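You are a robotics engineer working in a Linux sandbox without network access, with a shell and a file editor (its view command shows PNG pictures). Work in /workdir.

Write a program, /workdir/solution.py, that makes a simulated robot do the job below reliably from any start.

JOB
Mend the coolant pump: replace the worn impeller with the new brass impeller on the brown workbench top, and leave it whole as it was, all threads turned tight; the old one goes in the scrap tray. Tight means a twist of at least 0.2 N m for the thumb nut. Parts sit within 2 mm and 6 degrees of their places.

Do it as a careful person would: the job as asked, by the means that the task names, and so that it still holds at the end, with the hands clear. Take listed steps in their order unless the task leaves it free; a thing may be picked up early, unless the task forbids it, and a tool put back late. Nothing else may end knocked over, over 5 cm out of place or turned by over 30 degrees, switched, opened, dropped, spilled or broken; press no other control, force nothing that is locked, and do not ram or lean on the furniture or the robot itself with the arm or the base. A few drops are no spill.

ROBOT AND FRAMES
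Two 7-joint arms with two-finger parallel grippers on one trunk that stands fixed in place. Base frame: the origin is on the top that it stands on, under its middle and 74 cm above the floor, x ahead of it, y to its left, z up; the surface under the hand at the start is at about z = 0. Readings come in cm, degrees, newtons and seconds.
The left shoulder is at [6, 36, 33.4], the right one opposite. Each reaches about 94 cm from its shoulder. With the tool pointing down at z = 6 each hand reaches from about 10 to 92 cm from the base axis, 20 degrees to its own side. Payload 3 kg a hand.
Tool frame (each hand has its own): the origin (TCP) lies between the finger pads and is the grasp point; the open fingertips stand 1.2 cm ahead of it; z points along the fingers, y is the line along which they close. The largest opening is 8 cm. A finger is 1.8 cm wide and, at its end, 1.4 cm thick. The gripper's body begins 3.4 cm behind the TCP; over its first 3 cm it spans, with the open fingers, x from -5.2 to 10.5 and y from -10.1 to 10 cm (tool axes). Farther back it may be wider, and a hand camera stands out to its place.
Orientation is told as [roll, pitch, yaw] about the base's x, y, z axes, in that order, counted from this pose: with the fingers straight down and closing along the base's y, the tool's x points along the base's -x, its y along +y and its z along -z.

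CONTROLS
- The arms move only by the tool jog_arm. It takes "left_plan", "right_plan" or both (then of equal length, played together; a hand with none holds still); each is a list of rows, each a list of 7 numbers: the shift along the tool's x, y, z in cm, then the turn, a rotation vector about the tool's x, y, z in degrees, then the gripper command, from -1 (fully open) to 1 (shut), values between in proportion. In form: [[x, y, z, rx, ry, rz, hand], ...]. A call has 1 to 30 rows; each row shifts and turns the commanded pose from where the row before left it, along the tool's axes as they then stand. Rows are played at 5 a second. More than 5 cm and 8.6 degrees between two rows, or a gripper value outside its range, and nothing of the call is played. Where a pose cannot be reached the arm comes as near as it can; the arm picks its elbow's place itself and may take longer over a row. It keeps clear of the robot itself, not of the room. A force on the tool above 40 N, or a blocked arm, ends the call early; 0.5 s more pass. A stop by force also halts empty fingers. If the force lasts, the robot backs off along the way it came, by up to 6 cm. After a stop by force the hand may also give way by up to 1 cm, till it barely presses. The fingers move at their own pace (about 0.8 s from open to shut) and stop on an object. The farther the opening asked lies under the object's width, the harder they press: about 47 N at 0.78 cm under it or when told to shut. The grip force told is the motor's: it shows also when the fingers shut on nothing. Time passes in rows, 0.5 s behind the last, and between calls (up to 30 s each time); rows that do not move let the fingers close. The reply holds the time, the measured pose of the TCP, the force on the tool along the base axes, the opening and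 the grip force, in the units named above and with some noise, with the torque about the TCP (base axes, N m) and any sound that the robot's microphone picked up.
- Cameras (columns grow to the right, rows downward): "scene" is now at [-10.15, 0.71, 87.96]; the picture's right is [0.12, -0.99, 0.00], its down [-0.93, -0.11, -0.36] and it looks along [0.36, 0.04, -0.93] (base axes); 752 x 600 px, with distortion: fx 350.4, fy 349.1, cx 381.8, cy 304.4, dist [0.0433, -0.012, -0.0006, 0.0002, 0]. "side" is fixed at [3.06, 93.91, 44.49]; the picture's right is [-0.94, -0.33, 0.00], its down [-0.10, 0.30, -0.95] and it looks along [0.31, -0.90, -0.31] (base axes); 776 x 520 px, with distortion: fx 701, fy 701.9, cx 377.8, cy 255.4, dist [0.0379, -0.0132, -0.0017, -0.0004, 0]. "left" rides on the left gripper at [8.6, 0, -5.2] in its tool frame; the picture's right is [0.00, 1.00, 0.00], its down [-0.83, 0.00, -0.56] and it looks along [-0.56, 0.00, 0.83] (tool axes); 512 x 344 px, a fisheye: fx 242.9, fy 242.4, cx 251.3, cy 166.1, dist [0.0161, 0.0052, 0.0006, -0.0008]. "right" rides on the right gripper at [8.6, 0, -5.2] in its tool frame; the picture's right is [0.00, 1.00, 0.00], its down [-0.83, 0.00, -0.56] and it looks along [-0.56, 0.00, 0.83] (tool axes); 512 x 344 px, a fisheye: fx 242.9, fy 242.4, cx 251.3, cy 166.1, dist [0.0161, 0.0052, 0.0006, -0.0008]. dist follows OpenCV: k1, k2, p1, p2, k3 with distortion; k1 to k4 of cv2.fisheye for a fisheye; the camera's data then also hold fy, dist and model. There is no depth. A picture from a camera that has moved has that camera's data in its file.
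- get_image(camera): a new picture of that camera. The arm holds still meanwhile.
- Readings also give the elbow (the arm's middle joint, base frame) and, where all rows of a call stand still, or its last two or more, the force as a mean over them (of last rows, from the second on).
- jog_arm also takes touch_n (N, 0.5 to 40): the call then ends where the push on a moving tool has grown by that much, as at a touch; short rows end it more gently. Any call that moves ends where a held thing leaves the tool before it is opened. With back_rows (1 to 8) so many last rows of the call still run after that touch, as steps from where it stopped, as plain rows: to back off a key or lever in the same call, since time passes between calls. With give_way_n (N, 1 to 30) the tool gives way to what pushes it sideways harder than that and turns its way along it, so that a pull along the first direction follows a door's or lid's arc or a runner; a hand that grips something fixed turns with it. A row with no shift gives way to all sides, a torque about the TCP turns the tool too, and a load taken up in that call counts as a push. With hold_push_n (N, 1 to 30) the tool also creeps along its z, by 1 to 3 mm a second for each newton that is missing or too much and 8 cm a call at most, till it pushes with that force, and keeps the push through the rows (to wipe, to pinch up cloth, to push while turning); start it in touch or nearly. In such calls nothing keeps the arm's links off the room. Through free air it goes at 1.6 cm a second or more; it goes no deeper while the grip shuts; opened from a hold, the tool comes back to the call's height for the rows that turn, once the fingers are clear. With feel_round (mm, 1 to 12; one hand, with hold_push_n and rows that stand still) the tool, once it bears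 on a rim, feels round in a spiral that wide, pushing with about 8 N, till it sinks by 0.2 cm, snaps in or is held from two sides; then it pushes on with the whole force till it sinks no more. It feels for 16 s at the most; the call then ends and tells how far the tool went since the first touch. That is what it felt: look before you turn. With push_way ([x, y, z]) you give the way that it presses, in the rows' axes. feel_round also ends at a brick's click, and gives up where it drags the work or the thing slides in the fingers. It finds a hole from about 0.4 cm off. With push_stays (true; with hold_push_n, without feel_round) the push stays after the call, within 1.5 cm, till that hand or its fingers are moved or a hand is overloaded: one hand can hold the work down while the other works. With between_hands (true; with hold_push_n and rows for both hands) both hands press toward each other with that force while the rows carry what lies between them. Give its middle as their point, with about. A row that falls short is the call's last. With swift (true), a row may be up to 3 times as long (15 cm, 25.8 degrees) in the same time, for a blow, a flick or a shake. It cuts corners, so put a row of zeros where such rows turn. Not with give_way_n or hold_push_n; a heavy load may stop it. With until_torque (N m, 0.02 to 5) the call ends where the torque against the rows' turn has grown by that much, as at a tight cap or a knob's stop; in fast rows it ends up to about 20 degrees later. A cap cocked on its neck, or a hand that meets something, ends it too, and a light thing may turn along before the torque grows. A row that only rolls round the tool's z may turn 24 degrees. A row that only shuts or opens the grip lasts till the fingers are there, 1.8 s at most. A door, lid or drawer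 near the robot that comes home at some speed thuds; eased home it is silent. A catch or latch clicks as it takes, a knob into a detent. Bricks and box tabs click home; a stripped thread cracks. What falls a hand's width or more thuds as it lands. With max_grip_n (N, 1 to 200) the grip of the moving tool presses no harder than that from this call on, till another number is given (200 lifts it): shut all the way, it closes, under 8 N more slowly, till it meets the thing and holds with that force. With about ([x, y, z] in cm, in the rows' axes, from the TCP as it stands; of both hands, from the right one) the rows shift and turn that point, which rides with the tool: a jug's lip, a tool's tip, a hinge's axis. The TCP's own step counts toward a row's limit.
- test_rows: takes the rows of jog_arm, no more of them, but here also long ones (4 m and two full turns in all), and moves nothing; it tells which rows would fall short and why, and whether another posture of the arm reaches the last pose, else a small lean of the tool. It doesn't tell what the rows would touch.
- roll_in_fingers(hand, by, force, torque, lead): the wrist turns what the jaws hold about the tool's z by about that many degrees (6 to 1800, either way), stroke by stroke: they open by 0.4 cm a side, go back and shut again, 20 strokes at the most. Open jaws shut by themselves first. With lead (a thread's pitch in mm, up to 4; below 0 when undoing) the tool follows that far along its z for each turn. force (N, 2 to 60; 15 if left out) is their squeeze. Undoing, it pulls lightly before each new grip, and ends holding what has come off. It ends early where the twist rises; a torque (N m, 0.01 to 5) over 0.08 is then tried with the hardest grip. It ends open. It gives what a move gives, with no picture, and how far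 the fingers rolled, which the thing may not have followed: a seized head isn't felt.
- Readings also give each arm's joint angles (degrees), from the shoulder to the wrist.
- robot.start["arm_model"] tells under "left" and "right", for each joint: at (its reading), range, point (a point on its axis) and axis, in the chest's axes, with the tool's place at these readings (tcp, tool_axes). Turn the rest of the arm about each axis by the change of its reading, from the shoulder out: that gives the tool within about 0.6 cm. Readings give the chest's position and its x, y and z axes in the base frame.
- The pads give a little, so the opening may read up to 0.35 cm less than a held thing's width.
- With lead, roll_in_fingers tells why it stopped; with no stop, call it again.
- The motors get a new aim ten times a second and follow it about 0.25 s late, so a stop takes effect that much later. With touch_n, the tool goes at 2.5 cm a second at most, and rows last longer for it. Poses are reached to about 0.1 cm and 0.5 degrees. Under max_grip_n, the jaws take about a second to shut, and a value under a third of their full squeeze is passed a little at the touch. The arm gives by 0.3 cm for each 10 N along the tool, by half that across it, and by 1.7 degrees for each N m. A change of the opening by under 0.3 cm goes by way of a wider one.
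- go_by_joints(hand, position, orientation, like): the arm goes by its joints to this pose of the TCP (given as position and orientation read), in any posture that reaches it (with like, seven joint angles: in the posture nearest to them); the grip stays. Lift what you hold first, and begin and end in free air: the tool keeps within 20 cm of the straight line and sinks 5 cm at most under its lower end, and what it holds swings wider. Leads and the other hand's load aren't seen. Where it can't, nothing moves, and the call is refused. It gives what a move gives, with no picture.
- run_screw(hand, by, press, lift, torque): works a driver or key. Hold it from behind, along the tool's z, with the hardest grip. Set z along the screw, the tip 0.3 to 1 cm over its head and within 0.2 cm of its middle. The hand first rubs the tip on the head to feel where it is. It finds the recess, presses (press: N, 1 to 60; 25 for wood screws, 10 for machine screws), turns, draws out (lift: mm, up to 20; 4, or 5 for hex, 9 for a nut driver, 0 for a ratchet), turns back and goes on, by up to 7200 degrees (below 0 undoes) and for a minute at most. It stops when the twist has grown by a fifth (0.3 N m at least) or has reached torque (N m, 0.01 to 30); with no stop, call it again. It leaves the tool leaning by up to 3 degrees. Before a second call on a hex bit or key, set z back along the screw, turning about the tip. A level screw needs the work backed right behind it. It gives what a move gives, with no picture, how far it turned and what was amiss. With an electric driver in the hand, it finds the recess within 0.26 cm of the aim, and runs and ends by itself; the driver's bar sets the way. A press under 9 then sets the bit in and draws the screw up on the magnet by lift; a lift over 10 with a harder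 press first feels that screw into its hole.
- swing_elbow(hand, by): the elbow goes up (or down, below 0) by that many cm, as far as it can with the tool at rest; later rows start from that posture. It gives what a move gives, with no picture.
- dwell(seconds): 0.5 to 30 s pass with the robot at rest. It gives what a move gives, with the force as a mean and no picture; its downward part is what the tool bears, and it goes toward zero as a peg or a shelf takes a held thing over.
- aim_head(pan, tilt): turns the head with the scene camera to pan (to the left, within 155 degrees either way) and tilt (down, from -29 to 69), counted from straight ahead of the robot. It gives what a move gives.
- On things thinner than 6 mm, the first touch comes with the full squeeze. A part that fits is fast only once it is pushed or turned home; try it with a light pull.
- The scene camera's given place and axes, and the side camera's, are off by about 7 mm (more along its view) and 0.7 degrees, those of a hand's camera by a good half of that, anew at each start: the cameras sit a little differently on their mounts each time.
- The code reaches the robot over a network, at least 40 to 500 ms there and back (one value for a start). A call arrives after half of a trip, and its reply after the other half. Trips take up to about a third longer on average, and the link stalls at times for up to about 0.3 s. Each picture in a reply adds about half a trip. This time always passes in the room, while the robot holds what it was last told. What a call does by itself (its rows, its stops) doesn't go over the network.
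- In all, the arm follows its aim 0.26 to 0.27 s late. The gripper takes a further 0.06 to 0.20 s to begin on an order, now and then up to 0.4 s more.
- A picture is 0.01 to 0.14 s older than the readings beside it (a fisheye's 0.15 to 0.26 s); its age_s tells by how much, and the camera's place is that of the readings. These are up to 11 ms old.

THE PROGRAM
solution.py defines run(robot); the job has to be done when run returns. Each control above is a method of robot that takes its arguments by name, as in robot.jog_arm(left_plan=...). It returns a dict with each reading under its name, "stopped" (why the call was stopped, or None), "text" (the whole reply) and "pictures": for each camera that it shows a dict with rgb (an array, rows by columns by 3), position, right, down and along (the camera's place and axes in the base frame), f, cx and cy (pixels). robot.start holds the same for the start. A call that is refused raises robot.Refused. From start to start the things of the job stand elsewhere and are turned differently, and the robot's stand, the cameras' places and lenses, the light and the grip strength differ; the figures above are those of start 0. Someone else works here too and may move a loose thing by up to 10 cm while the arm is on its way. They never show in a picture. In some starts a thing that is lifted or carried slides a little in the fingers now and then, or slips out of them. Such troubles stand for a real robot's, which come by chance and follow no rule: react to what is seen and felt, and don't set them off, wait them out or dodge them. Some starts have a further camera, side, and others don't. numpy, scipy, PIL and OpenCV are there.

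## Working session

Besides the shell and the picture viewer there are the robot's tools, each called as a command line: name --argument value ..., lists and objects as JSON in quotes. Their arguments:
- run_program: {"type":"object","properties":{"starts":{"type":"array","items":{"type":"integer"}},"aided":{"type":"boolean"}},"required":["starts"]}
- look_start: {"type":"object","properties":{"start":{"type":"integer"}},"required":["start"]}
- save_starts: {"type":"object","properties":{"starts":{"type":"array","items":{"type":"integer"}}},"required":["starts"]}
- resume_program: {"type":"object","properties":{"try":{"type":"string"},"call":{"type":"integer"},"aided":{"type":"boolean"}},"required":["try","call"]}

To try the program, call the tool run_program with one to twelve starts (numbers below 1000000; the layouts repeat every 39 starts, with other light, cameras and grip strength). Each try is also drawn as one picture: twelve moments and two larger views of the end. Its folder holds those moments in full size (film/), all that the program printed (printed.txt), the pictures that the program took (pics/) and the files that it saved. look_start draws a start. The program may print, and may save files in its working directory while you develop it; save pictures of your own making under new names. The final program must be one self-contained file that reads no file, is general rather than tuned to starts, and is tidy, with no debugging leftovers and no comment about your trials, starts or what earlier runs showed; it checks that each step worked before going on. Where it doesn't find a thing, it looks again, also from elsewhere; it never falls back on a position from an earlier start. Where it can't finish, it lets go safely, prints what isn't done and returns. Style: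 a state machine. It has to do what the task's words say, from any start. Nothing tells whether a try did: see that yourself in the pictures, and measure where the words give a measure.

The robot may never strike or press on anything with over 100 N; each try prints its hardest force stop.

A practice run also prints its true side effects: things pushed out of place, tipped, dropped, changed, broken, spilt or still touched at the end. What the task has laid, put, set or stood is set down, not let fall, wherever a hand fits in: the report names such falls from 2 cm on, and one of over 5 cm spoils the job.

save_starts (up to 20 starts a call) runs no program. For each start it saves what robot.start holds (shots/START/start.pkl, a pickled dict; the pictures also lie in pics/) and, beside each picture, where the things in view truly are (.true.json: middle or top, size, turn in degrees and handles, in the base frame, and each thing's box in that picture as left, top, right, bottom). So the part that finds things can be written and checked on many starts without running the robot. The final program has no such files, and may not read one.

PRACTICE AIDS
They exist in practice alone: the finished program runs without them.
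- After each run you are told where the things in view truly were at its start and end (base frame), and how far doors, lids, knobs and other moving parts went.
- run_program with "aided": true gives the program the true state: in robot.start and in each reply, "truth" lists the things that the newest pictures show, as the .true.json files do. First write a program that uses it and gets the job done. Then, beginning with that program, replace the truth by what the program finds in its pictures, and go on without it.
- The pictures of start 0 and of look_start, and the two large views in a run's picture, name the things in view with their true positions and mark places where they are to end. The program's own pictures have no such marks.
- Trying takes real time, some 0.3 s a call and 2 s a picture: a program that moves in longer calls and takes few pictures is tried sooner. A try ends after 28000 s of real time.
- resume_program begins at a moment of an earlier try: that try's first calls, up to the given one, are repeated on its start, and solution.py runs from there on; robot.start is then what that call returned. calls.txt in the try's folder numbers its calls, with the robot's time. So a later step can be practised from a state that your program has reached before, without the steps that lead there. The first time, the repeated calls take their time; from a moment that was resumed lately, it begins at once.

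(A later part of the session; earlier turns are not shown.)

```bash
cd /workdir; wc -l src/*.py; cat src/a_vision.py
```

```text
  472 src/a_vision.py
   83 src/b_bench.py
  234 src/c_arm.py
  563 src/d_job.py
  223 src/z_dev.py
 1575 total
"""Mend the coolant pump: take it apart, change the worn impeller for the new one, and put it together again.

Lengths are in cm and angles in degrees. A yaw is the direction in which the hand's side without the camera points.
"""
import re
from collections import Counter
from contextlib import suppress
from dataclasses import dataclass, replace
from enum import Enum, auto
from functools import cache

import cv2
import numpy as np
from scipy.optimize import least_squares
from scipy.spatial.transform import Rotation

STUD = 5.2                  # from the shaft to either stud
STUD_TOP = 9.1
SHAFT_TOP = 6.1
NUT_SEAT = 7.9              # foot of a tight nut
THREAD_TOP = 8.5            # foot of a nut that rests on the start of its thread
PITCH = 0.1
PLATE = (8.5, 7.5)          # half sizes of the pump's plate, along and across the line of the studs
PLATE_TOP = 0.55
TRAY = (6.5, 5.0)           # half sizes of the scrap tray
TRAY_FLOOR = 0.4
TRAY_RIM = 3.0
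CARRY = 13.5                # height of the TCP at which a held part passes over the pump
LOOKOUT = 30.0              # height of the TCP for a wide look
HIGH = 42.0                 # height of the TCP at which the whole arm passes over everything
REACH = (31.0, 77.0)        # from an arm's base, with the fingers pointing down
EASY_REACH = 68.0           # up to here the elbow stays high
NUT_PLAY = 3.6              # opening at which the fingers turn freely round a nut
FIRM = 60                   # N, more than the gripper has
TIGHTEN = 0.32              # N m to which a nut is turned
PROOF = 0.27                # N m that it then has to stand without turning on


@dataclass(frozen=True)
class Kind:
    """What a kind of part looks like and how it is held. Heights count from its foot."""
    name: str
    tubes: tuple            # (inner radius, outer radius, bottom, top) of what it is made of, the widest first
    rings: tuple            # (radius, height) of the round edges that are plainest from above
    face: tuple             # colour, inner radius, outer radius and height of its coloured face
    grip: float             # height of the TCP while it is held
    width: float            # between the pads
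    period: float           # turn after which it is gripped alike

    @property
    def radius(self):
        return self.tubes[0][1]

    @property
    def height(self):
        return max(tube[3] for tube in self.tubes)

    @property
    def opening(self):
        return self.width + 1.4

    def depth(self, rise):
        """How far it reaches below its middle when its axis rises by that share (1: upright, -1: upside down)."""
        return np.max([(self.height / 2 - z) * rise + outer * np.sqrt(abs(1 - rise ** 2))
                       for _, outer, *ends in self.tubes for z in ends], 0)


NUT = Kind('thumb nut', ((0.3, 1.33, 0.7, 1.6), (0.3, 0.65, 0, 0.7)),
           ((1.32, 1.6),), ('brass', 0.5, 1.3, 1.5), 1.75, 2.62, 30)
COVER = Kind('cover', ((0, 2.85, 0, 1.3), (0, 1.7, 1.3, 2.6)),
             ((1.7, 2.3), (2.85, 1.3)), ('teal', 2.0, 2.8, 1.3), 1.7, 5.65, 180)
CHAMBER = Kind('chamber', ((2.65, 2.87, 0, 2.2), (0.62, 2.62, 2.1, 2.5)),
               ((0.62, 2.5), (2.87, 2.5)), ('shiny', 0.9, 2.4, 2.5), 1.75, 5.73, 30)
IMPELLER = Kind('impeller', ((0.55, 2.35, 0, 0.2), (0.55, 0.93, 0.2, 1.7)),
                ((0.55, 1.7), (2.35, 0.15)), ('brass', 0.0, 2.2, 0.5), 2.2, 1.86, 60)
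WORN = replace(IMPELLER, name='worn impeller', face=('dull', 0.0, 2.2, 0.5), period=30)
STACK = ((IMPELLER, 2.25), (CHAMBER, 2.2), (IMPELLER, 4.45), (CHAMBER, 4.4), (COVER, 6.6))    # kinds and their feet


class Trouble(Exception):
    """A step did not work."""


class Lost(Trouble):
    """The held part has left the fingers."""


# Geometry

def heading(degrees):
    """The level unit vector (or vectors) at an angle."""
    angle = np.radians(degrees)
    return np.stack([np.cos(angle), np.sin(angle)], -1)


def bearing(vector):
    return np.degrees(np.arctan2(vector[..., 1], vector[..., 0]))


def length(vector):
    return np.linalg.norm(vector, axis=-1)


def unit(vector):
    return vector / (length(vector)[..., None] + 1e-9)


def frame(axis):
    """Three unit vectors at right angles, as rows; the last one is along axis."""
    first = unit(np.cross([0.001, 1, 0.002], axis))
    return np.array([first, np.cross(unit(axis), first), unit(axis)])


def wrap(angle, period=360.0):
    return (angle + period / 2) % period - period / 2


def at_height(xy, z):
    xy = np.asarray(xy, float)
    return np.concatenate([xy, np.broadcast_to(z, xy.shape[:-1])[..., None]], -1)


def in_box(xy, yaw, half_sizes, extra=0.0):
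    return (abs(xy @ heading(yaw)) < half_sizes[0] + extra) & (abs(xy @ heading(yaw + 90)) < half_sizes[1] + extra)


class Grid:
    """Square cells on a level plane; rows run along x, columns along y."""

    def __init__(self, centre, half, cell):
        steps = np.arange(-round(half / cell), round(half / cell) + 1) * cell
        self.cell = cell
        self.xy = np.asarray(centre, float) + np.stack(np.meshgrid(steps, steps, indexing='ij'), -1)

    def index(self, xy):
        index = np.rint((np.asarray(xy) - self.xy[0, 0]) / self.cell).astype(int).clip(0, len(self.xy) - 1)
        return index[..., 0], index[..., 1]

    def read(self, layer, xy):
        return layer[self.index(xy)]

    def best(self, score):
        index = np.unravel_index(np.argmax(score), score.shape)
        return self.xy[index], float(score[index])

    def within(self, xy, reach):
        return length(self.xy - xy) <= reach

    def offsets(self, reach):
        return Grid((0, 0), reach, self.cell).xy

    @staticmethod
    def match(layer, kernel):
        if kernel.ndim == 3:
            return sum(Grid.match(layer[..., k], kernel[..., k]) for k in range(kernel.shape[2]))
        return cv2.filter2D(layer.astype(np.float32), -1, kernel.astype(np.float32), borderType=cv2.BORDER_CONSTANT)

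    def share(self, mask, inner, outer):
        """For each cell, how much of the ring round it is in the mask."""
        distance = length(self.offsets(outer))
        ring = (distance >= inner) & (distance <= outer)
        return self.match(mask, ring / ring.sum())


# Seeing

def tint(blue, light):
    """How much bluer a colour is than the bench in a shadow that deep."""
    return blue - 0.7 * np.clip(light, -0.6, 0.1)


COLOURS = {
    'bench': lambda red, blue, light: (abs(red) < 0.13) & (abs(tint(blue, light)) < 0.2) & (abs(light + 0.25) < 0.7),
    'brass': lambda red, blue, light: (abs(red) < 0.35) & ((tint(blue, light) < -0.3) | (blue < 0.1) & (light > 0.45)),
    'teal': lambda red, blue, light: (red < -0.42) & (blue > 0.15),
    'red': lambda red, blue, light: (red > 0.28) & (blue > -0.15),
    'steel': lambda red, blue, light: (red > -0.5) & (red < -0.08) & (blue > 0.17),
    'dull': lambda red, blue, light: (abs(red) < 0.3) & (blue > -0.3) & (light < 0.2),
    'shiny': lambda *colour: COLOURS['steel'](*colour) | COLOURS['dull'](*colour),
}


def grain(patch, cell, faint=0.4):
    """For each cell, a vector at twice the angle of the way across its edge; it is up to 1 long where that is clear."""
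    dx, dy = np.gradient(cv2.GaussianBlur(patch, (0, 0), 0.8), cell, axis=(0, 1))
    xx, xy, yy = (dx * dx).sum(-1), (dx * dy).sum(-1), (dy * dy).sum(-1)
    return np.stack([xx - yy, 2 * xy], -1) / (xx + yy + faint)[..., None]


class View:
    """A picture and its camera. Colours are logarithms, counted from the bench top's brown."""

    def __init__(self, picture, mount=(0,) * 6):
        self.picture = picture
        self.remount(mount)
        log = np.log(cv2.GaussianBlur(picture['rgb'].astype(np.float32), (0, 0), 0.6) + 6)
        self.colour = np.stack([log[..., 0] - log[..., 1], log[..., 2] - log[..., 1], log[..., 1]], -1)
        seen = self.colour if picture['model'] == 'fisheye' else self.sample(Grid((25, 0), 30, 0.5).xy, 0)
        brown = seen[(seen[..., 0] > 0.1) & (seen[..., 0] < 0.5) & (seen[..., 1] < -0.18) & (seen[..., 1] > -0.75)]
        self.colour -= np.median(brown, 0) if len(brown) > 500 else np.float32([0.23, -0.36, 4.5])

    def remount(self, mount):
        """Correct the camera's given place by a shift and a rotation vector in its own axes."""
        axes = np.array([self.picture[name] for name in ('right', 'down', 'along')], float).T
        self.origin = np.array(self.picture['position']) + axes @ mount[:3]
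        self.axes = axes @ Rotation.from_rotvec(mount[3:]).as_matrix()

    def project(self, xy, z):
        x, y, depth = np.moveaxis((at_height(xy, z) - self.origin) @ self.axes, -1, 0)
        k = self.picture['dist']
        if self.picture['model'] == 'fisheye':
            across = np.hypot(x, y) + 1e-9
            angle = np.arctan2(across, depth)
            scale = angle * np.polyval([*k[::-1], 1], angle ** 2) / across
            u, v = x * scale, y * scale
        else:
            x, y = (np.clip(side / np.maximum(depth, 1e-3), -1.6, 1.6) for side in (x, y))
            square = x * x + y * y
            scale = np.polyval([k[4], k[1], k[0], 1], square)
            u = x * scale + 2 * k[2] * x * y + k[3] * (square + 2 * x * x)
            v = y * scale + 2 * k[3] * x * y + k[2] * (square + 2 * y * y)
        return np.stack([self.picture['f'] * u + self.picture['cx'], self.picture['fy'] * v + self.picture['cy']], -1)

    def sample(self, xy, z):
        """The colours seen at a table of points; black outside the picture."""
        pixels = self.project(xy, z).astype(np.float32)
        return cv2.remap(self.colour, pixels, None, cv2.INTER_LINEAR, borderValue=(-0.2, 0.0, -2.7))

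    def shows(self, name, xy, z):
        return COLOURS[name](*np.moveaxis(self.sample(xy, z), -1, 0))

    def share(self, grid, name, inner, outer, z):
        return grid.share(self.shows(name, grid.xy, z), inner, outer)

    def circles(self, grid, radius, z):
        """For each cell, how well an edge runs round it at this radius and height (up to 1)."""
        offsets = grid.offsets(radius + 3 * grid.cell)
        ring = np.exp(-0.5 * ((length(offsets) - radius) / grid.cell) ** 2)
        waves = heading(2 * bearing(offsets)) * ring[..., None] / ring.sum()
        return grid.match(grain(self.sample(grid.xy, z), grid.cell), waves)

    def edges(self, xy, z, ways, reach):
        """From each point, how far along its way the strongest edge lies, and how clear that is (up to 1)."""
        steps = np.linspace(-reach, reach, 33)
        lines = self.sample(xy[:, None] + steps[:, None] * ways[:, None], np.reshape(z, (-1, 1)))
        edge = cv2.GaussianBlur(length(np.gradient(lines, steps, axis=1)), (7, 1), 0)
        offset = steps[np.argmax(edge, 1)]
        inside = (abs(self.project(xy, z) / self.colour.shape[1::-1] - 0.5) < 0.49).all(-1)
        return offset, np.minimum(edge.max(1) / 2.0, 1) * (abs(offset) < reach) * inside

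    def fit_circle(self, xy, radius, z):
        """The middle of a level circle near xy."""
        ways = heading(np.arange(0, 360, 5))
        model = np.c_[ways, np.ones(len(ways))]
        for reach in (0.2, 0.14, 0.12):
            offset, clear = self.edges(xy + radius * ways, z, ways, reach)
            weight = clear
            for scale in (0.12, 0.08, 0.05, 0.04, 0.04):
                shift = np.linalg.solve((model.T * weight) @ model + np.diag([1, 1, 3]), (model.T * weight) @ offset)
                weight = clear / (1 + ((offset - model @ shift) / scale) ** 2) ** 2
            xy = xy + shift[:2]
        return xy


def enough(share, needed):
    return np.minimum(share / needed, 1)


def likeness(view, grid, kind, foot):
    """For each cell, how much it looks like the middle of such a part (up to 1)."""
    colour, inner, outer, z = kind.face
    edges = np.min([view.circles(grid, radius, foot + height) for radius, height in kind.rings], 0)
    return edges * enough(view.share(grid, colour, inner, outer, foot + z), 0.4)


def locate(view, kind, near, reach, foot=0.0, taken=()):
    """The middle of an upright part within reach of near, but not at a taken place; None if there is none."""
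    grid = Grid(near, reach + kind.radius + 0.5, 0.08)
    score = likeness(view, grid, kind, foot) * grid.within(near, reach)
    for place in taken:
        score[grid.within(place, 2.0)] = 0
    xy, match = grid.best(score)
    if match < (0.5 if kind is NUT else 0.35):
        return None
    return np.mean([view.fit_circle(xy, radius, foot + z) for radius, z in kind.rings], 0)


def bore_yaw(view, xy, foot):
    """The direction of a flat of an impeller's six-sided bore."""
    angles = np.arange(0, 360, 3)
    rings = xy + np.linspace(0.42, 0.72, 7)[:, None, None] * heading(angles)
    light = np.exp(view.sample(rings, foot + IMPELLER.height)[..., 2]).mean(0)
    return bearing(light @ heading(6 * angles)) / 6


def lug_line(view, xy, foot):
    """The middle between the cover's two lugs, and the direction of the line through them."""
    angles = np.arange(0, 180, 1.0)
    spokes = xy + np.r_[np.linspace(-6, -4.4, 9), np.linspace(4.4, 6, 9)][:, None, None] * heading(angles)
    yaw = bearing(view.shows('teal', spokes, foot + 1.3).mean(0) ** 2 @ heading(2 * angles)) / 2
    first, second = (view.fit_circle(xy + side * STUD * heading(yaw), 0.9, foot + 1.3) for side in (-1, 1))
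    return (first + second) / 2, bearing(second - first)


def nut_pair(view, near):
    """The middle between the pump's two nuts and the direction of the line through them, or None."""
    grid = Grid(near, 13, 0.1)
    nuts = likeness(view, grid, NUT, NUT_SEAT)
    middles = Grid(near, 6, 0.1)
    pairs = [(*middles.best(np.minimum(*(grid.read(nuts, middles.xy + side * STUD * heading(yaw)) for side in (-1, 1)))),
              yaw) for yaw in range(180)]
    xy, match, yaw = max(pairs, key=lambda pair: pair[1])
    return (xy, yaw) if match > 0.3 else None


def pump_outline(xy, yaw, eye):
    """Points on the edges of the pump's plate and nuts as seen from eye: places, heights and outward ways."""
    sides = np.repeat(heading(np.arange(0, 360, 90)), 14, 0)
    along = np.tile(np.linspace(-0.9, 0.9, 14), 4)[:, None] * sides[:, ::-1]
    ring = heading(np.arange(0, 360, 15))
    nuts = [[side * STUD, 0] + NUT.rings[0][0] * ring for side in (-1, 1)]
    turn = heading(np.array([yaw, yaw + 90]))
    points, ways = xy + np.vstack([(sides + along) * PLATE, *nuts]) @ turn, np.vstack([sides, ring, ring]) @ turn
    heights = np.where(((eye[:2] - points) * ways).sum(-1) > 0, 0.0, PLATE_TOP)
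    heights[len(sides):] = NUT_SEAT + NUT.height
    return points, heights, ways


def adjust(views, xy, yaw):
    """Fit the pump's place and the hand camera's mount to views of it; also the share of its edges that agree."""
    def outlines(guess):
        for view in views:
            view.remount(guess[3:])
            yield view, *pump_outline(guess[:2], guess[2], np.array(view.picture['position']))

    def misfits(guess):
        pixels = [((view.project(points, z) - seen) * across).sum(-1) * clear
                  for (view, points, z, _), (seen, across, clear) in zip(outlines(guess), found)]
        return np.r_[np.concatenate(pixels) / (2 * reach), guess[3:6] / 0.3, guess[6:] / 0.005]

    guess = np.r_[xy, yaw, np.zeros(6)]
    for reach in (1.2, 0.8, 0.5, 0.3, 0.2):
        found = []
        for view, points, z, ways in outlines(guess):
            offset, clear = view.edges(points, z, ways, reach)
            points = points + offset[:, None] * ways
            seen = view.project(points, z)
            along = view.project(points + 0.01 * ways[:, ::-1] * [1, -1], z) - seen
            found.append((seen, heading(bearing(along) + 90), clear))
        guess = least_squares(misfits, guess, loss='cauchy', x_scale=[0.1, 0.1, 1] + [0.1] * 3 + [0.005] * 3).x
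    clear = np.concatenate([clear for *_, clear in found]) > 0.3
    return guess[:2], guess[2], guess[3:], np.mean(clear & (abs(misfits(guess)[:-6]) < 2.5))


def spot_pump(view, grid):
    """Teal on a dark plate, with brass on top and bare bench round it."""
    plate = grid.share(view.shows('steel', grid.xy, 0.6) | view.shows('teal', grid.xy, 0.6), 4, 7)
    xy, match = grid.best(plate * enough(view.share(grid, 'teal', 0, 4, 4), 0.5)
                          * enough(view.share(grid, 'bench', 12, 14, 0), 0.6)
                          * enough(view.share(grid, 'brass', 4, 6.5, 9), 0.03))
    return xy if match > 0.5 else None


def spot_tray(view, grid):
    """The middle of the scrap tray and the direction of its length, or None. It may be partly hidden."""
    red = view.shows('red', grid.xy, 0.0) & view.shows('red', grid.xy, TRAY_RIM)
    bare = view.shows('bench', grid.xy, 0.0) | view.shows('bench', grid.xy, TRAY_RIM)
    offsets, fits = grid.offsets(length(TRAY) + 2), []
    for yaw in range(0, 180, 5):
        inside = in_box(offsets, yaw, TRAY)
        around = in_box(offsets, yaw, TRAY, 1.5) & ~inside
        score = grid.match(1.0 * red - 2.0 * bare, inside) - grid.match(2.0 * red - 0.1 * bare, around)
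        fits.append((*grid.best(score / inside.sum()), yaw))
    xy, match, yaw = max(fits, key=lambda fit: fit[1])
    return (xy, yaw) if match > 0.2 else None


def spot_parts(view, grid, kind, allowed):
    """The likeliest places of a loose part: small patches on the bench, first those of its colour."""
    score = (1 - view.share(grid, 'bench', 0, kind.radius, 0.7)) * allowed
    score *= enough(view.share(grid, 'bench', kind.radius + 1, kind.radius + 2.5, 0), 0.7) ** 2
    score *= 0.4 + 0.6 * enough(view.share(grid, kind.face[0], 0, kind.radius, 0.7), 0.5)
    places = []
    while len(places) < 3 and score.max() > 0.2:
        places.append(grid.best(score)[0])
        score[grid.within(places[-1], 5)] = 0
    return places


# Seeing a part that has fallen

AXES = np.array([at_height(np.sin(np.radians(tilt)) * heading(way), np.cos(np.radians(tilt))) for tilt in range(0, 181, 10)
                 for way in np.linspace(0, 360, max(1, round(36 * np.sin(np.radians(tilt)))), endpoint=False)])


@cache
def contour(kind, aspect):
    """The edges that a part shows to an eye that many degrees off its axis, towards x: points, ways along, weights."""
    ring, edges = heading(np.arange(0, 360, 6)), {}
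    for inner, outer, bottom, top in kind.tubes:
        for radius, z in ((inner, bottom), (inner, top), (outer, bottom), (outer, top)):
            edges[radius, z] = np.c_[at_height(radius * ring, z), at_height(ring[:, ::-1] * [-1, 1], 0),
                                     np.full(len(ring), radius ** 0.5 / len(ring))]
        edges[outer] = [(0, side * outer, z, 0, 0, 1, (top - bottom) / outer ** 0.5 / (20 * np.pi))
                        for side in (-1, 1) for z in np.linspace(bottom, top, 10)]
    points, ways, weights = np.split(np.vstack(list(edges.values())), [3, 6], 1)
    rays = points[:, None] + np.arange(0.3, 6, 0.05)[:, None] * heading(90 - aspect) @ np.eye(3)[::2]
    radius, z, rim = length(rays[..., :2]), rays[..., 2], 0.1 * (1 - ways[:, 2:])
    hidden = np.any([(radius > inner - rim) & (radius < outer + rim) & (z > bottom) & (z < top)
                     for inner, outer, bottom, top in kind.tubes], (0, 2))
    return points[~hidden] - [0, 0, kind.height / 2], ways[~hidden], weights[~hidden, 0] / kind.radius ** 0.5


def pose_scores(view, kind, near, middles, slack):
    """For each of the AXES and each of some middles round near, how well such a part fits a view."""
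    cell = kind.radius / 16
    grid, stamp = Grid((0, 0), 2.5 * kind.radius, cell), Grid((0, 0), 1.3 * kind.radius, cell)
    axes, distance = frame(view.origin - near), length(view.origin - near)

    def flat(offsets):
        local = offsets @ axes.T
        return local[..., :2] / (1 - local[..., 2:] / distance)

    plane = near + grid.xy @ axes[:2]
    field = cv2.GaussianBlur(grain(view.sample(plane[..., :2], plane[..., 2]), cell, 1.5 / kind.radius ** 2), (0, 0), 0.4)
    colour = enough(grid.share(view.shows(kind.face[0], plane[..., :2], plane[..., 2]), 0, 0.85 * kind.radius), 0.35)
    cells, blur = grid.index(flat(middles - near)), np.ones((2 * round(slack / cell) + 1,) * 2)
    for axis in AXES:
        points, ways, weights = contour(kind, 5 * round(np.degrees(np.arccos(np.clip(axis @ axes[2], -1, 1))) / 5))
        aside = unit(np.cross(axis, axes[2]))
        turn = np.array([np.cross(aside, axis), aside, axis])
        ways = ways @ turn @ axes[:2].T
        weights = weights * length(ways)
        kernel = np.zeros(stamp.xy.shape)
        np.add.at(kernel, stamp.index(flat(points @ turn)), -heading(2 * bearing(ways)) * weights[:, None])
        yield cv2.dilate(grid.match(field, kernel) - 0.3 * weights.sum() - 0.8 * (1 - colour), blur)[cells]


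def fit_pose(views, kind, near, vacant, floors, slack):
    """The middle and axis of a part that lies any way up within its radius of near, and how well that fits.

    It is taken to lie where vacant allows, most likely flat on one of the floors. The views may be off by slack.
    """
    steps = np.linspace(-kind.radius, kind.radius, 33)
    middles = near + np.stack(np.meshgrid(steps, steps, steps[abs(steps) < 2]), -1).reshape(-1, 3)
    middles = middles[vacant(middles)]
    lowest = np.float32(middles[:, 2]) - np.float32(kind.depth(AXES[:, 2:]))
    score = -0.4 * np.clip(np.min([abs(lowest - floor) for floor in floors], 0) - 0.1, 0, 0.5)
    score[[0, -1]] += 0.06
    for view in views:
        for total, fits in zip(score, pose_scores(view, kind, near, middles, slack)):
            total += fits / len(views)
    axis, middle = np.unravel_index(np.argmax(score), score.shape)
    return middles[middle], AXES[axis], float(score[axis, middle])


def spot_strays(views, kind, near, vacant, count):
    """The likeliest places of a fallen part, where the views agree on its colour and its round rim."""
    def signs(view, z):
        colour = view.shows(kind.face[0], grid.xy, z) & ~view.shows('bench', grid.xy, z)
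        return view.circles(grid, kind.radius, z) + 0.6 * grid.share(colour, 0, 0.8 * kind.radius)

    grid = Grid(near, 30, 0.2)
    heights = np.r_[np.arange(0.3, 3, 0.6), np.arange(3.5, 12, 1.0)]
    scores = np.array([np.mean([signs(view, z) for view in views], 0) for z in heights])
    points = np.array([at_height(grid.xy, z) for z in np.maximum(heights, kind.height / 2 + 0.3)])
    scores *= vacant(points)
    places = []
    while len(places) < count and scores.max() > 0.3:
        places.append(points[np.unravel_index(np.argmax(scores), scores.shape)])
        scores[length(points - places[-1]) < max(2.5, 1.3 * kind.radius)] = 0
    return places
```

```bash
cd /workdir; cat src/b_bench.py
```

```text
from a_vision import *
#---


# Room on the bench

HAND = ((0, -6.8, 3.4), (0, -3.4, 3.4), (0, 3.4, 3.4), (0, 6.8, 3.4), (3.3, 0, 2), (-4, 0, 4), (-7.5, 0, 3.6))
BASES = ((6, -36, 11), (6, 36, 11))
TOWER = ((0, 0, 2.9), (-STUD, 0, 1.4), (-3.5, 0, 1.4), (3.5, 0, 1.4), (STUD, 0, 1.4))


def body(kind):
    """Discs (ahead, aside, radius) that cover a part."""
    return [(0, 0, kind.radius)] + [(ahead, 0, 1) for ahead in (-STUD, -3.7, 3.7, STUD) if kind is COVER]


def fingers(kind):
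    return [(0, side * (kind.opening / 2 + 0.7), 1.2) for side in (-1, 1)]


def placed(discs, xy, yaw):
    """The middles and radii of discs that go with a hand (or many) at xy."""
    ahead, aside, radii = np.array(discs, float).T
    xy, yaw = np.asarray(xy)[..., None, :], np.asarray(yaw)[..., None]
    return xy + ahead[:, None] * heading(yaw) + aside[:, None] * heading(yaw + 90), radii


class Bench:
    """A map of the bench top. What is not known to be bare or low counts as tall."""

    def __init__(self, view, pump, pump_yaw, loose):
        self.grid = grid = Grid((30, 0), 60, 0.5)
        plate = in_box(grid.xy - pump, pump_yaw, PLATE)
        small = np.any([grid.within(xy, 7 if kind is COVER else kind.radius + 1.8) for kind, xy in loose], 0)
        beside = in_box(grid.xy - pump, pump_yaw, (PLATE[0] + 1.5, PLATE[1]), 2.5)
        red = view.share(grid, 'red', 0, 2, 0) > 0.1
        self.blocked = (view.share(grid, 'bench', 0, 1, 0) < 0.55) & ~small | plate
        self.unknown = self.blocked & ~beside & ~red
        self.fixed = self.paint(TOWER, pump, pump_yaw) | self.paint(BASES, (0, 0), 0)
        self.tall = self.unknown | self.fixed

    def paint(self, discs, xy, yaw):
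        middles, radii = placed(discs, xy, yaw)
        return (length(self.grid.xy[:, :, None] - middles) <= radii).any(-1)

    def gap(self, mask, discs, xy, yaw):
        """The least distance from the discs to the mask."""
        distances = cv2.distanceTransform((~mask).astype(np.uint8), cv2.DIST_L2, 5) * self.grid.cell
        middles, radii = placed(discs, xy, yaw)
        return (self.grid.read(distances, middles) - radii).min(-1)

    def arrange(self, wishes, xy, yaws, lying):
        """Give each wish (kind, table of allowed places and yaws) a spot, as roomy as can be; None if there is none.

        Lying are the (kind, xy, yaw) of the parts that are on the bench already.
        """
        xy = xy[:, None]
        hand_room = np.minimum(self.gap(self.tall, HAND, xy, yaws), self.gap(self.unknown, [(0, 0, 4)], xy, yaws))
        inward = -length(xy - xy.mean(0))
        for margin in (2.0, 1.5, 1.1, 0.8, 0.5, 0.2):
            for liking in (inward, -xy[..., 0], xy[..., 0], xy[..., 1], -xy[..., 1]):
                spots = self.pack(wishes, xy, yaws, list(lying), margin, np.where(hand_room >= margin, liking, -np.inf))
                if spots:
                    return spots
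        return None

    def pack(self, wishes, xy, yaws, lying, margin, liking):
        spots = []
        solid, swept = self.blocked.copy(), self.blocked.copy()
        for kind, allowed in wishes:
            while lying:
                other, *spot = lying.pop()
                solid |= self.paint(body(other), *spot)
                swept |= self.paint(body(other) + fingers(other), *spot)
            places, turns = np.nonzero(allowed & (liking > -np.inf))
            options = xy[places, 0], yaws[turns]
            roomy = np.minimum(self.gap(swept, body(kind), *options), self.gap(solid, fingers(kind), *options)) >= margin
            if not roomy.any():
                return None
            best = np.argmax(np.where(roomy, liking[places, turns] - 0.01 * abs(yaws[turns] - yaws.mean()), -np.inf))
            spots.append((options[0][best], options[1][best]))
            lying.append((kind, *spots[-1]))
        return spots
```

```bash
cd /workdir; cat src/c_arm.py
```

```text
from b_bench import *
#---


# Moving

def tool_axes(pose):
    """The tool's axes for a pose (x, y, z, yaw, lean, roll)."""
    return Rotation.from_euler('xyz', pose[:2:-1], degrees=True).as_matrix() @ np.diag([-1.0, 1.0, -1.0])


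def upright(xy, z, yaw, lean=0.0):
    return np.r_[xy, z, yaw, lean, 0.0]


class Arm:
    """One arm. Its moves swing about its base, and are counted from the pose that it reads."""

    def __init__(self, robot, side):
        self.robot, self.side = robot, side
        self.sign = 1 if side == 'right' else -1
        self.base = np.array([6.0, -36.0 * self.sign])
        self.reply = robot.start
        self.mount = np.zeros(6)
        self.squint = np.zeros(2)       # how far ahead and aside of its true place the camera sees a part under the hand
        self.hub = self.pose[:2]        # a place where the hand has room to turn
        self.grip = -1.0
        self.home = upright(self.pose[:2], HIGH, self.pose[3])
        self.rest = self.home[:2]       # where it waits while the other arm works

    def reading(self, name):
        return self.reply[f'{self.side}_{name}']

    @property
    def pose(self):
        position = np.array(self.reading('position'))
        roll, lean, yaw = self.reading('orientation')
        wound = self.azimuth(position[:2]) - self.sign * self.reading('joint angles')[6]
        return np.r_[position, wound + wrap(yaw - wound), lean, roll]

    @property
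    def level_axes(self):
        return heading(self.pose[3] + np.array([0, 90]))

    def azimuth(self, xy):
        return bearing(xy - self.base)

    def spans(self, xy, farthest=EASY_REACH):
        return (length(xy - self.base) > REACH[0]) & (length(xy - self.base) < farthest)

    def winds_to(self, xy, yaw):
        """Whether the wrist has that yaw at that place."""
        return abs(self.sign * (self.azimuth(xy) - yaw) + 45) <= 150

    def easy_yaw(self, xy):
        return self.azimuth(xy) + 30 * self.sign

    def look(self):
        self.jog([self.row()])      # the picture is older than the readings, so the hand comes to rest first
        return View(self.robot.get_image(camera=self.side)['pictures'][self.side], self.mount)

    def row(self, rise=0.0, turn=0.0):
        return [0.0, 0.0, -float(rise), 0.0, 0.0, -float(turn), self.grip]

    def rows(self, start, goals, pace):
        """Rows from start through the goals, with at most pace cm to a row; fast legs are eased."""
        poses = [start]
        for goal in goals:
            begin, end = (np.r_[length(pose[:2] - self.base), self.azimuth(pose[:2]), pose[2:]] for pose in (poses[-1], goal))
            change = end - begin
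            way = length([change[0], np.radians(change[1]) * max(begin[0], end[0]), change[2]])
            if goal is not goals[-1] and way < 0.4 and length(change[3:]) < 1:
                continue
            count = max(1, int(np.ceil(max(way / pace, length(change[3:]) / max(2 * pace, 6)))))
            steps = np.ones(count)
            if 1 < pace < 5 and count > 1:
                steps = np.r_[0.5, steps, 0.5, 0.2]
            for radius, azimuth, *rest in begin + np.outer(np.cumsum(steps) / steps.sum(), change):
                poses.append(np.r_[self.base + radius * heading(azimuth), rest])
        rows = []
        for before, after in zip(poses, poses[1:]):
            back = tool_axes(before).T
            turn = Rotation.from_matrix(back @ tool_axes(after)).as_rotvec(degrees=True)
            rows.append(np.r_[back @ (after[:3] - before[:3]), turn, self.grip].tolist())
        return rows

    def jog(self, rows, **options):
        """Play rows. True if the touch or the torque that was asked for ended them."""
        for first in range(0, len(rows), 30):
            self.reply = self.robot.jog_arm(**{f'{self.side}_plan': rows[first:first + 30]}, **options)
            reason = self.reply['stopped']
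            if reason and 'left the tool' in reason:
                raise Lost(reason)
            if reason and not {'touch_n', 'until_torque'} & set(options):
                raise Trouble(reason)
            if reason:
                return True
        return False

    def move(self, *goals):
        """Go through the goals; where that falls short, come back out."""
        start = self.pose
        self.jog(self.rows(start, goals, 4))
        miss = self.pose - goals[-1]
        if length(miss[:3]) > 1.0 or length(miss[3:]) > 4:
            self.jog(self.rows(self.pose, [goals[0] if len(goals) > 1 else start], 4))
            raise Trouble(f'the {self.side} hand does not get to {goals[-1][:4].round()}')

    def first_short(self, rows):
        """The number of rows that can be played before one falls short."""
        short = self.robot.test_rows(**{f'{self.side}_plan': rows}).get(f'{self.side} hand would fall short')
        return int(re.search(r'\d+', short).group()) - 1 if short else len(rows)

    def route(self, goal):
        """The way over the things on the bench to above a goal that is in reach, or None. It may turn at the hub."""
        up, over = (np.r_[pose[:2], max(pose[2], CARRY), pose[3:]] for pose in (self.pose, goal))
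        for detour in ([], [upright(self.hub, max(up[2], over[2]), pose[3]) for pose in (up, over)]):
            way = [up, *detour, over]
            rows = self.rows(self.pose, way + [goal], 20)[:30]
            if self.first_short(rows) == len(rows):
                return way
        return None

    def reach_first(self, goals):
        """Go to above the first of some goals that is in reach, and return it; None if there is none."""
        for goal in goals:
            way = self.route(goal)
            if way:
                self.move(*way)
                return goal
        return None

    def travel(self, *goals):
        goal = self.reach_first(goals)
        if goal is None:
            raise Trouble(f'the {self.side} hand does not reach {goals[0][:4].round()}')
        return goal

    def obstacle(self, xy):
        """The way from a place to the robot's post or the other arm, whichever is nearer."""
        return min((-xy, self.base * [1, -1] - xy), key=length)

    def safe_yaw(self, xy):
        """A yaw that keeps the hand's camera away from the rest of the robot."""
        easy, obstacle = self.easy_yaw(xy), self.obstacle(xy)
        return easy if length(obstacle) > 24 else easy + np.clip(wrap(bearing(obstacle) - easy), -120, 120)

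    def look_from(self, xy, z, yaw):
        """A view from over a place, or from as near to it as the hand gets."""
        xy = self.base + np.clip(length(xy - self.base), *REACH) * heading(self.azimuth(xy))
        away = -heading(bearing(self.obstacle(xy)))
        self.travel(*(upright(xy + back * away, z, turn) for turn in (yaw, self.safe_yaw(xy)) for back in range(0, 16, 3)))
        return self.look()

    def yaw_range(self, z):
        """The yaws through which the hand can turn at a height under its present place."""
        *xy, height, yaw, _, _ = self.pose
        ends = []
        for step in (-12, 12):
            turns = [self.row(turn=step) for k in range(1, 30) if self.winds_to(np.array(xy), yaw + k * step)]
            free = self.first_short([self.row(rise=z - height)] + turns) - 1
            ends.append(yaw + step * (free if free == len(turns) else free - 0.5))
        if ends[1] - ends[0] < 40:
            raise Trouble('the hand has no room to turn')
        return ends

    def settle(self, goal):
        """Correct the pose by small steps until it reads right."""
        for _ in range(3):
            miss = goal - self.pose
            if length(miss[:2]) < 0.08 and abs(miss[2]) < 0.15 and length(miss[3:]) < 0.7:
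                break
            self.jog(self.rows(self.pose, [self.pose + 0.7 * miss], 1))

    def lower(self, goal, pace):
        """Go down to a goal; True if something is touched on the way."""
        return self.jog(self.rows(self.pose, [goal], pace), touch_n=4)

    def approach(self, goal, clearance):
        """From above a goal, come to rest exactly that far over it."""
        over = goal + [0, 0, clearance, 0, 0, 0]
        if self.pose[2] > over[2] + 0.3 and self.lower(over, 0.5):
            raise Trouble('something is in the way')
        self.settle(over)

    def rise(self, by):
        self.jog(self.rows(self.pose, [self.pose + [0, 0, by, 0, 0, 0]], 0.6))

    def press(self, count, turn=0.0):
        """Push down lightly for some rows, giving way to the sides, and turn if the part lets it."""
        limit = {'until_torque': 0.08} if turn else {}
        self.jog([self.row(turn=turn / count)] * count, hold_push_n=7, give_way_n=1.5, **limit)

    def turns(self, degrees, step=23.0, rise=0.0):
        """Rows that turn the hand about its axis."""
        count = max(1, int(np.ceil(abs(degrees) / step)))
        return [self.row(rise / count, degrees / count)] * count

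    @staticmethod
    def grip_for(width):
        return float(np.clip(1 - width / 4, -1, 1))

    def open(self, width):
        if self.grip != self.grip_for(width):
            self.grip = self.grip_for(width)
            self.jog([self.row()])

    def close(self, width, force=FIRM, before=()):
        """After some rows, shut the fingers on something that wide."""
        self.grip = 1.0
        self.jog([*before, self.row()], max_grip_n=force)
        gap = self.reading('finger_gap')
        if abs(gap - width) > 0.3:
            self.open(max(gap, width) + 1.4)
            raise Trouble(f'the fingers shut to {gap} cm instead of {width} cm')

    def withdraw(self):
        """Go up over the hub, unless the hand is high already."""
        if self.pose[2] < HIGH - 1:
            self.travel(upright(self.hub, HIGH, self.easy_yaw(self.hub)))

    def swing_to(self, xy):
        """Go to a far place, high over everything."""
        self.withdraw()
        self.move(upright(xy, HIGH, self.easy_yaw(xy)))

    def swing_round(self, xy):
        """Go to a place high up by the joints, which also gives the arm its usual posture."""
        self.withdraw()
        start, end = self.azimuth(self.pose[:2]), self.azimuth(xy)
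        for azimuth in np.linspace(start, end, int(abs(end - start) / 60) + 2)[1:].tolist():
            position = at_height(self.base + length(xy - self.base) * heading(azimuth), HIGH + 3)
            self.reply = self.robot.go_by_joints(hand=self.side, position=position.tolist(), orientation=[0, 0, azimuth],
                                                 like=[self.sign * azimuth, 0, 0, 105, 0, 75, 0])
```

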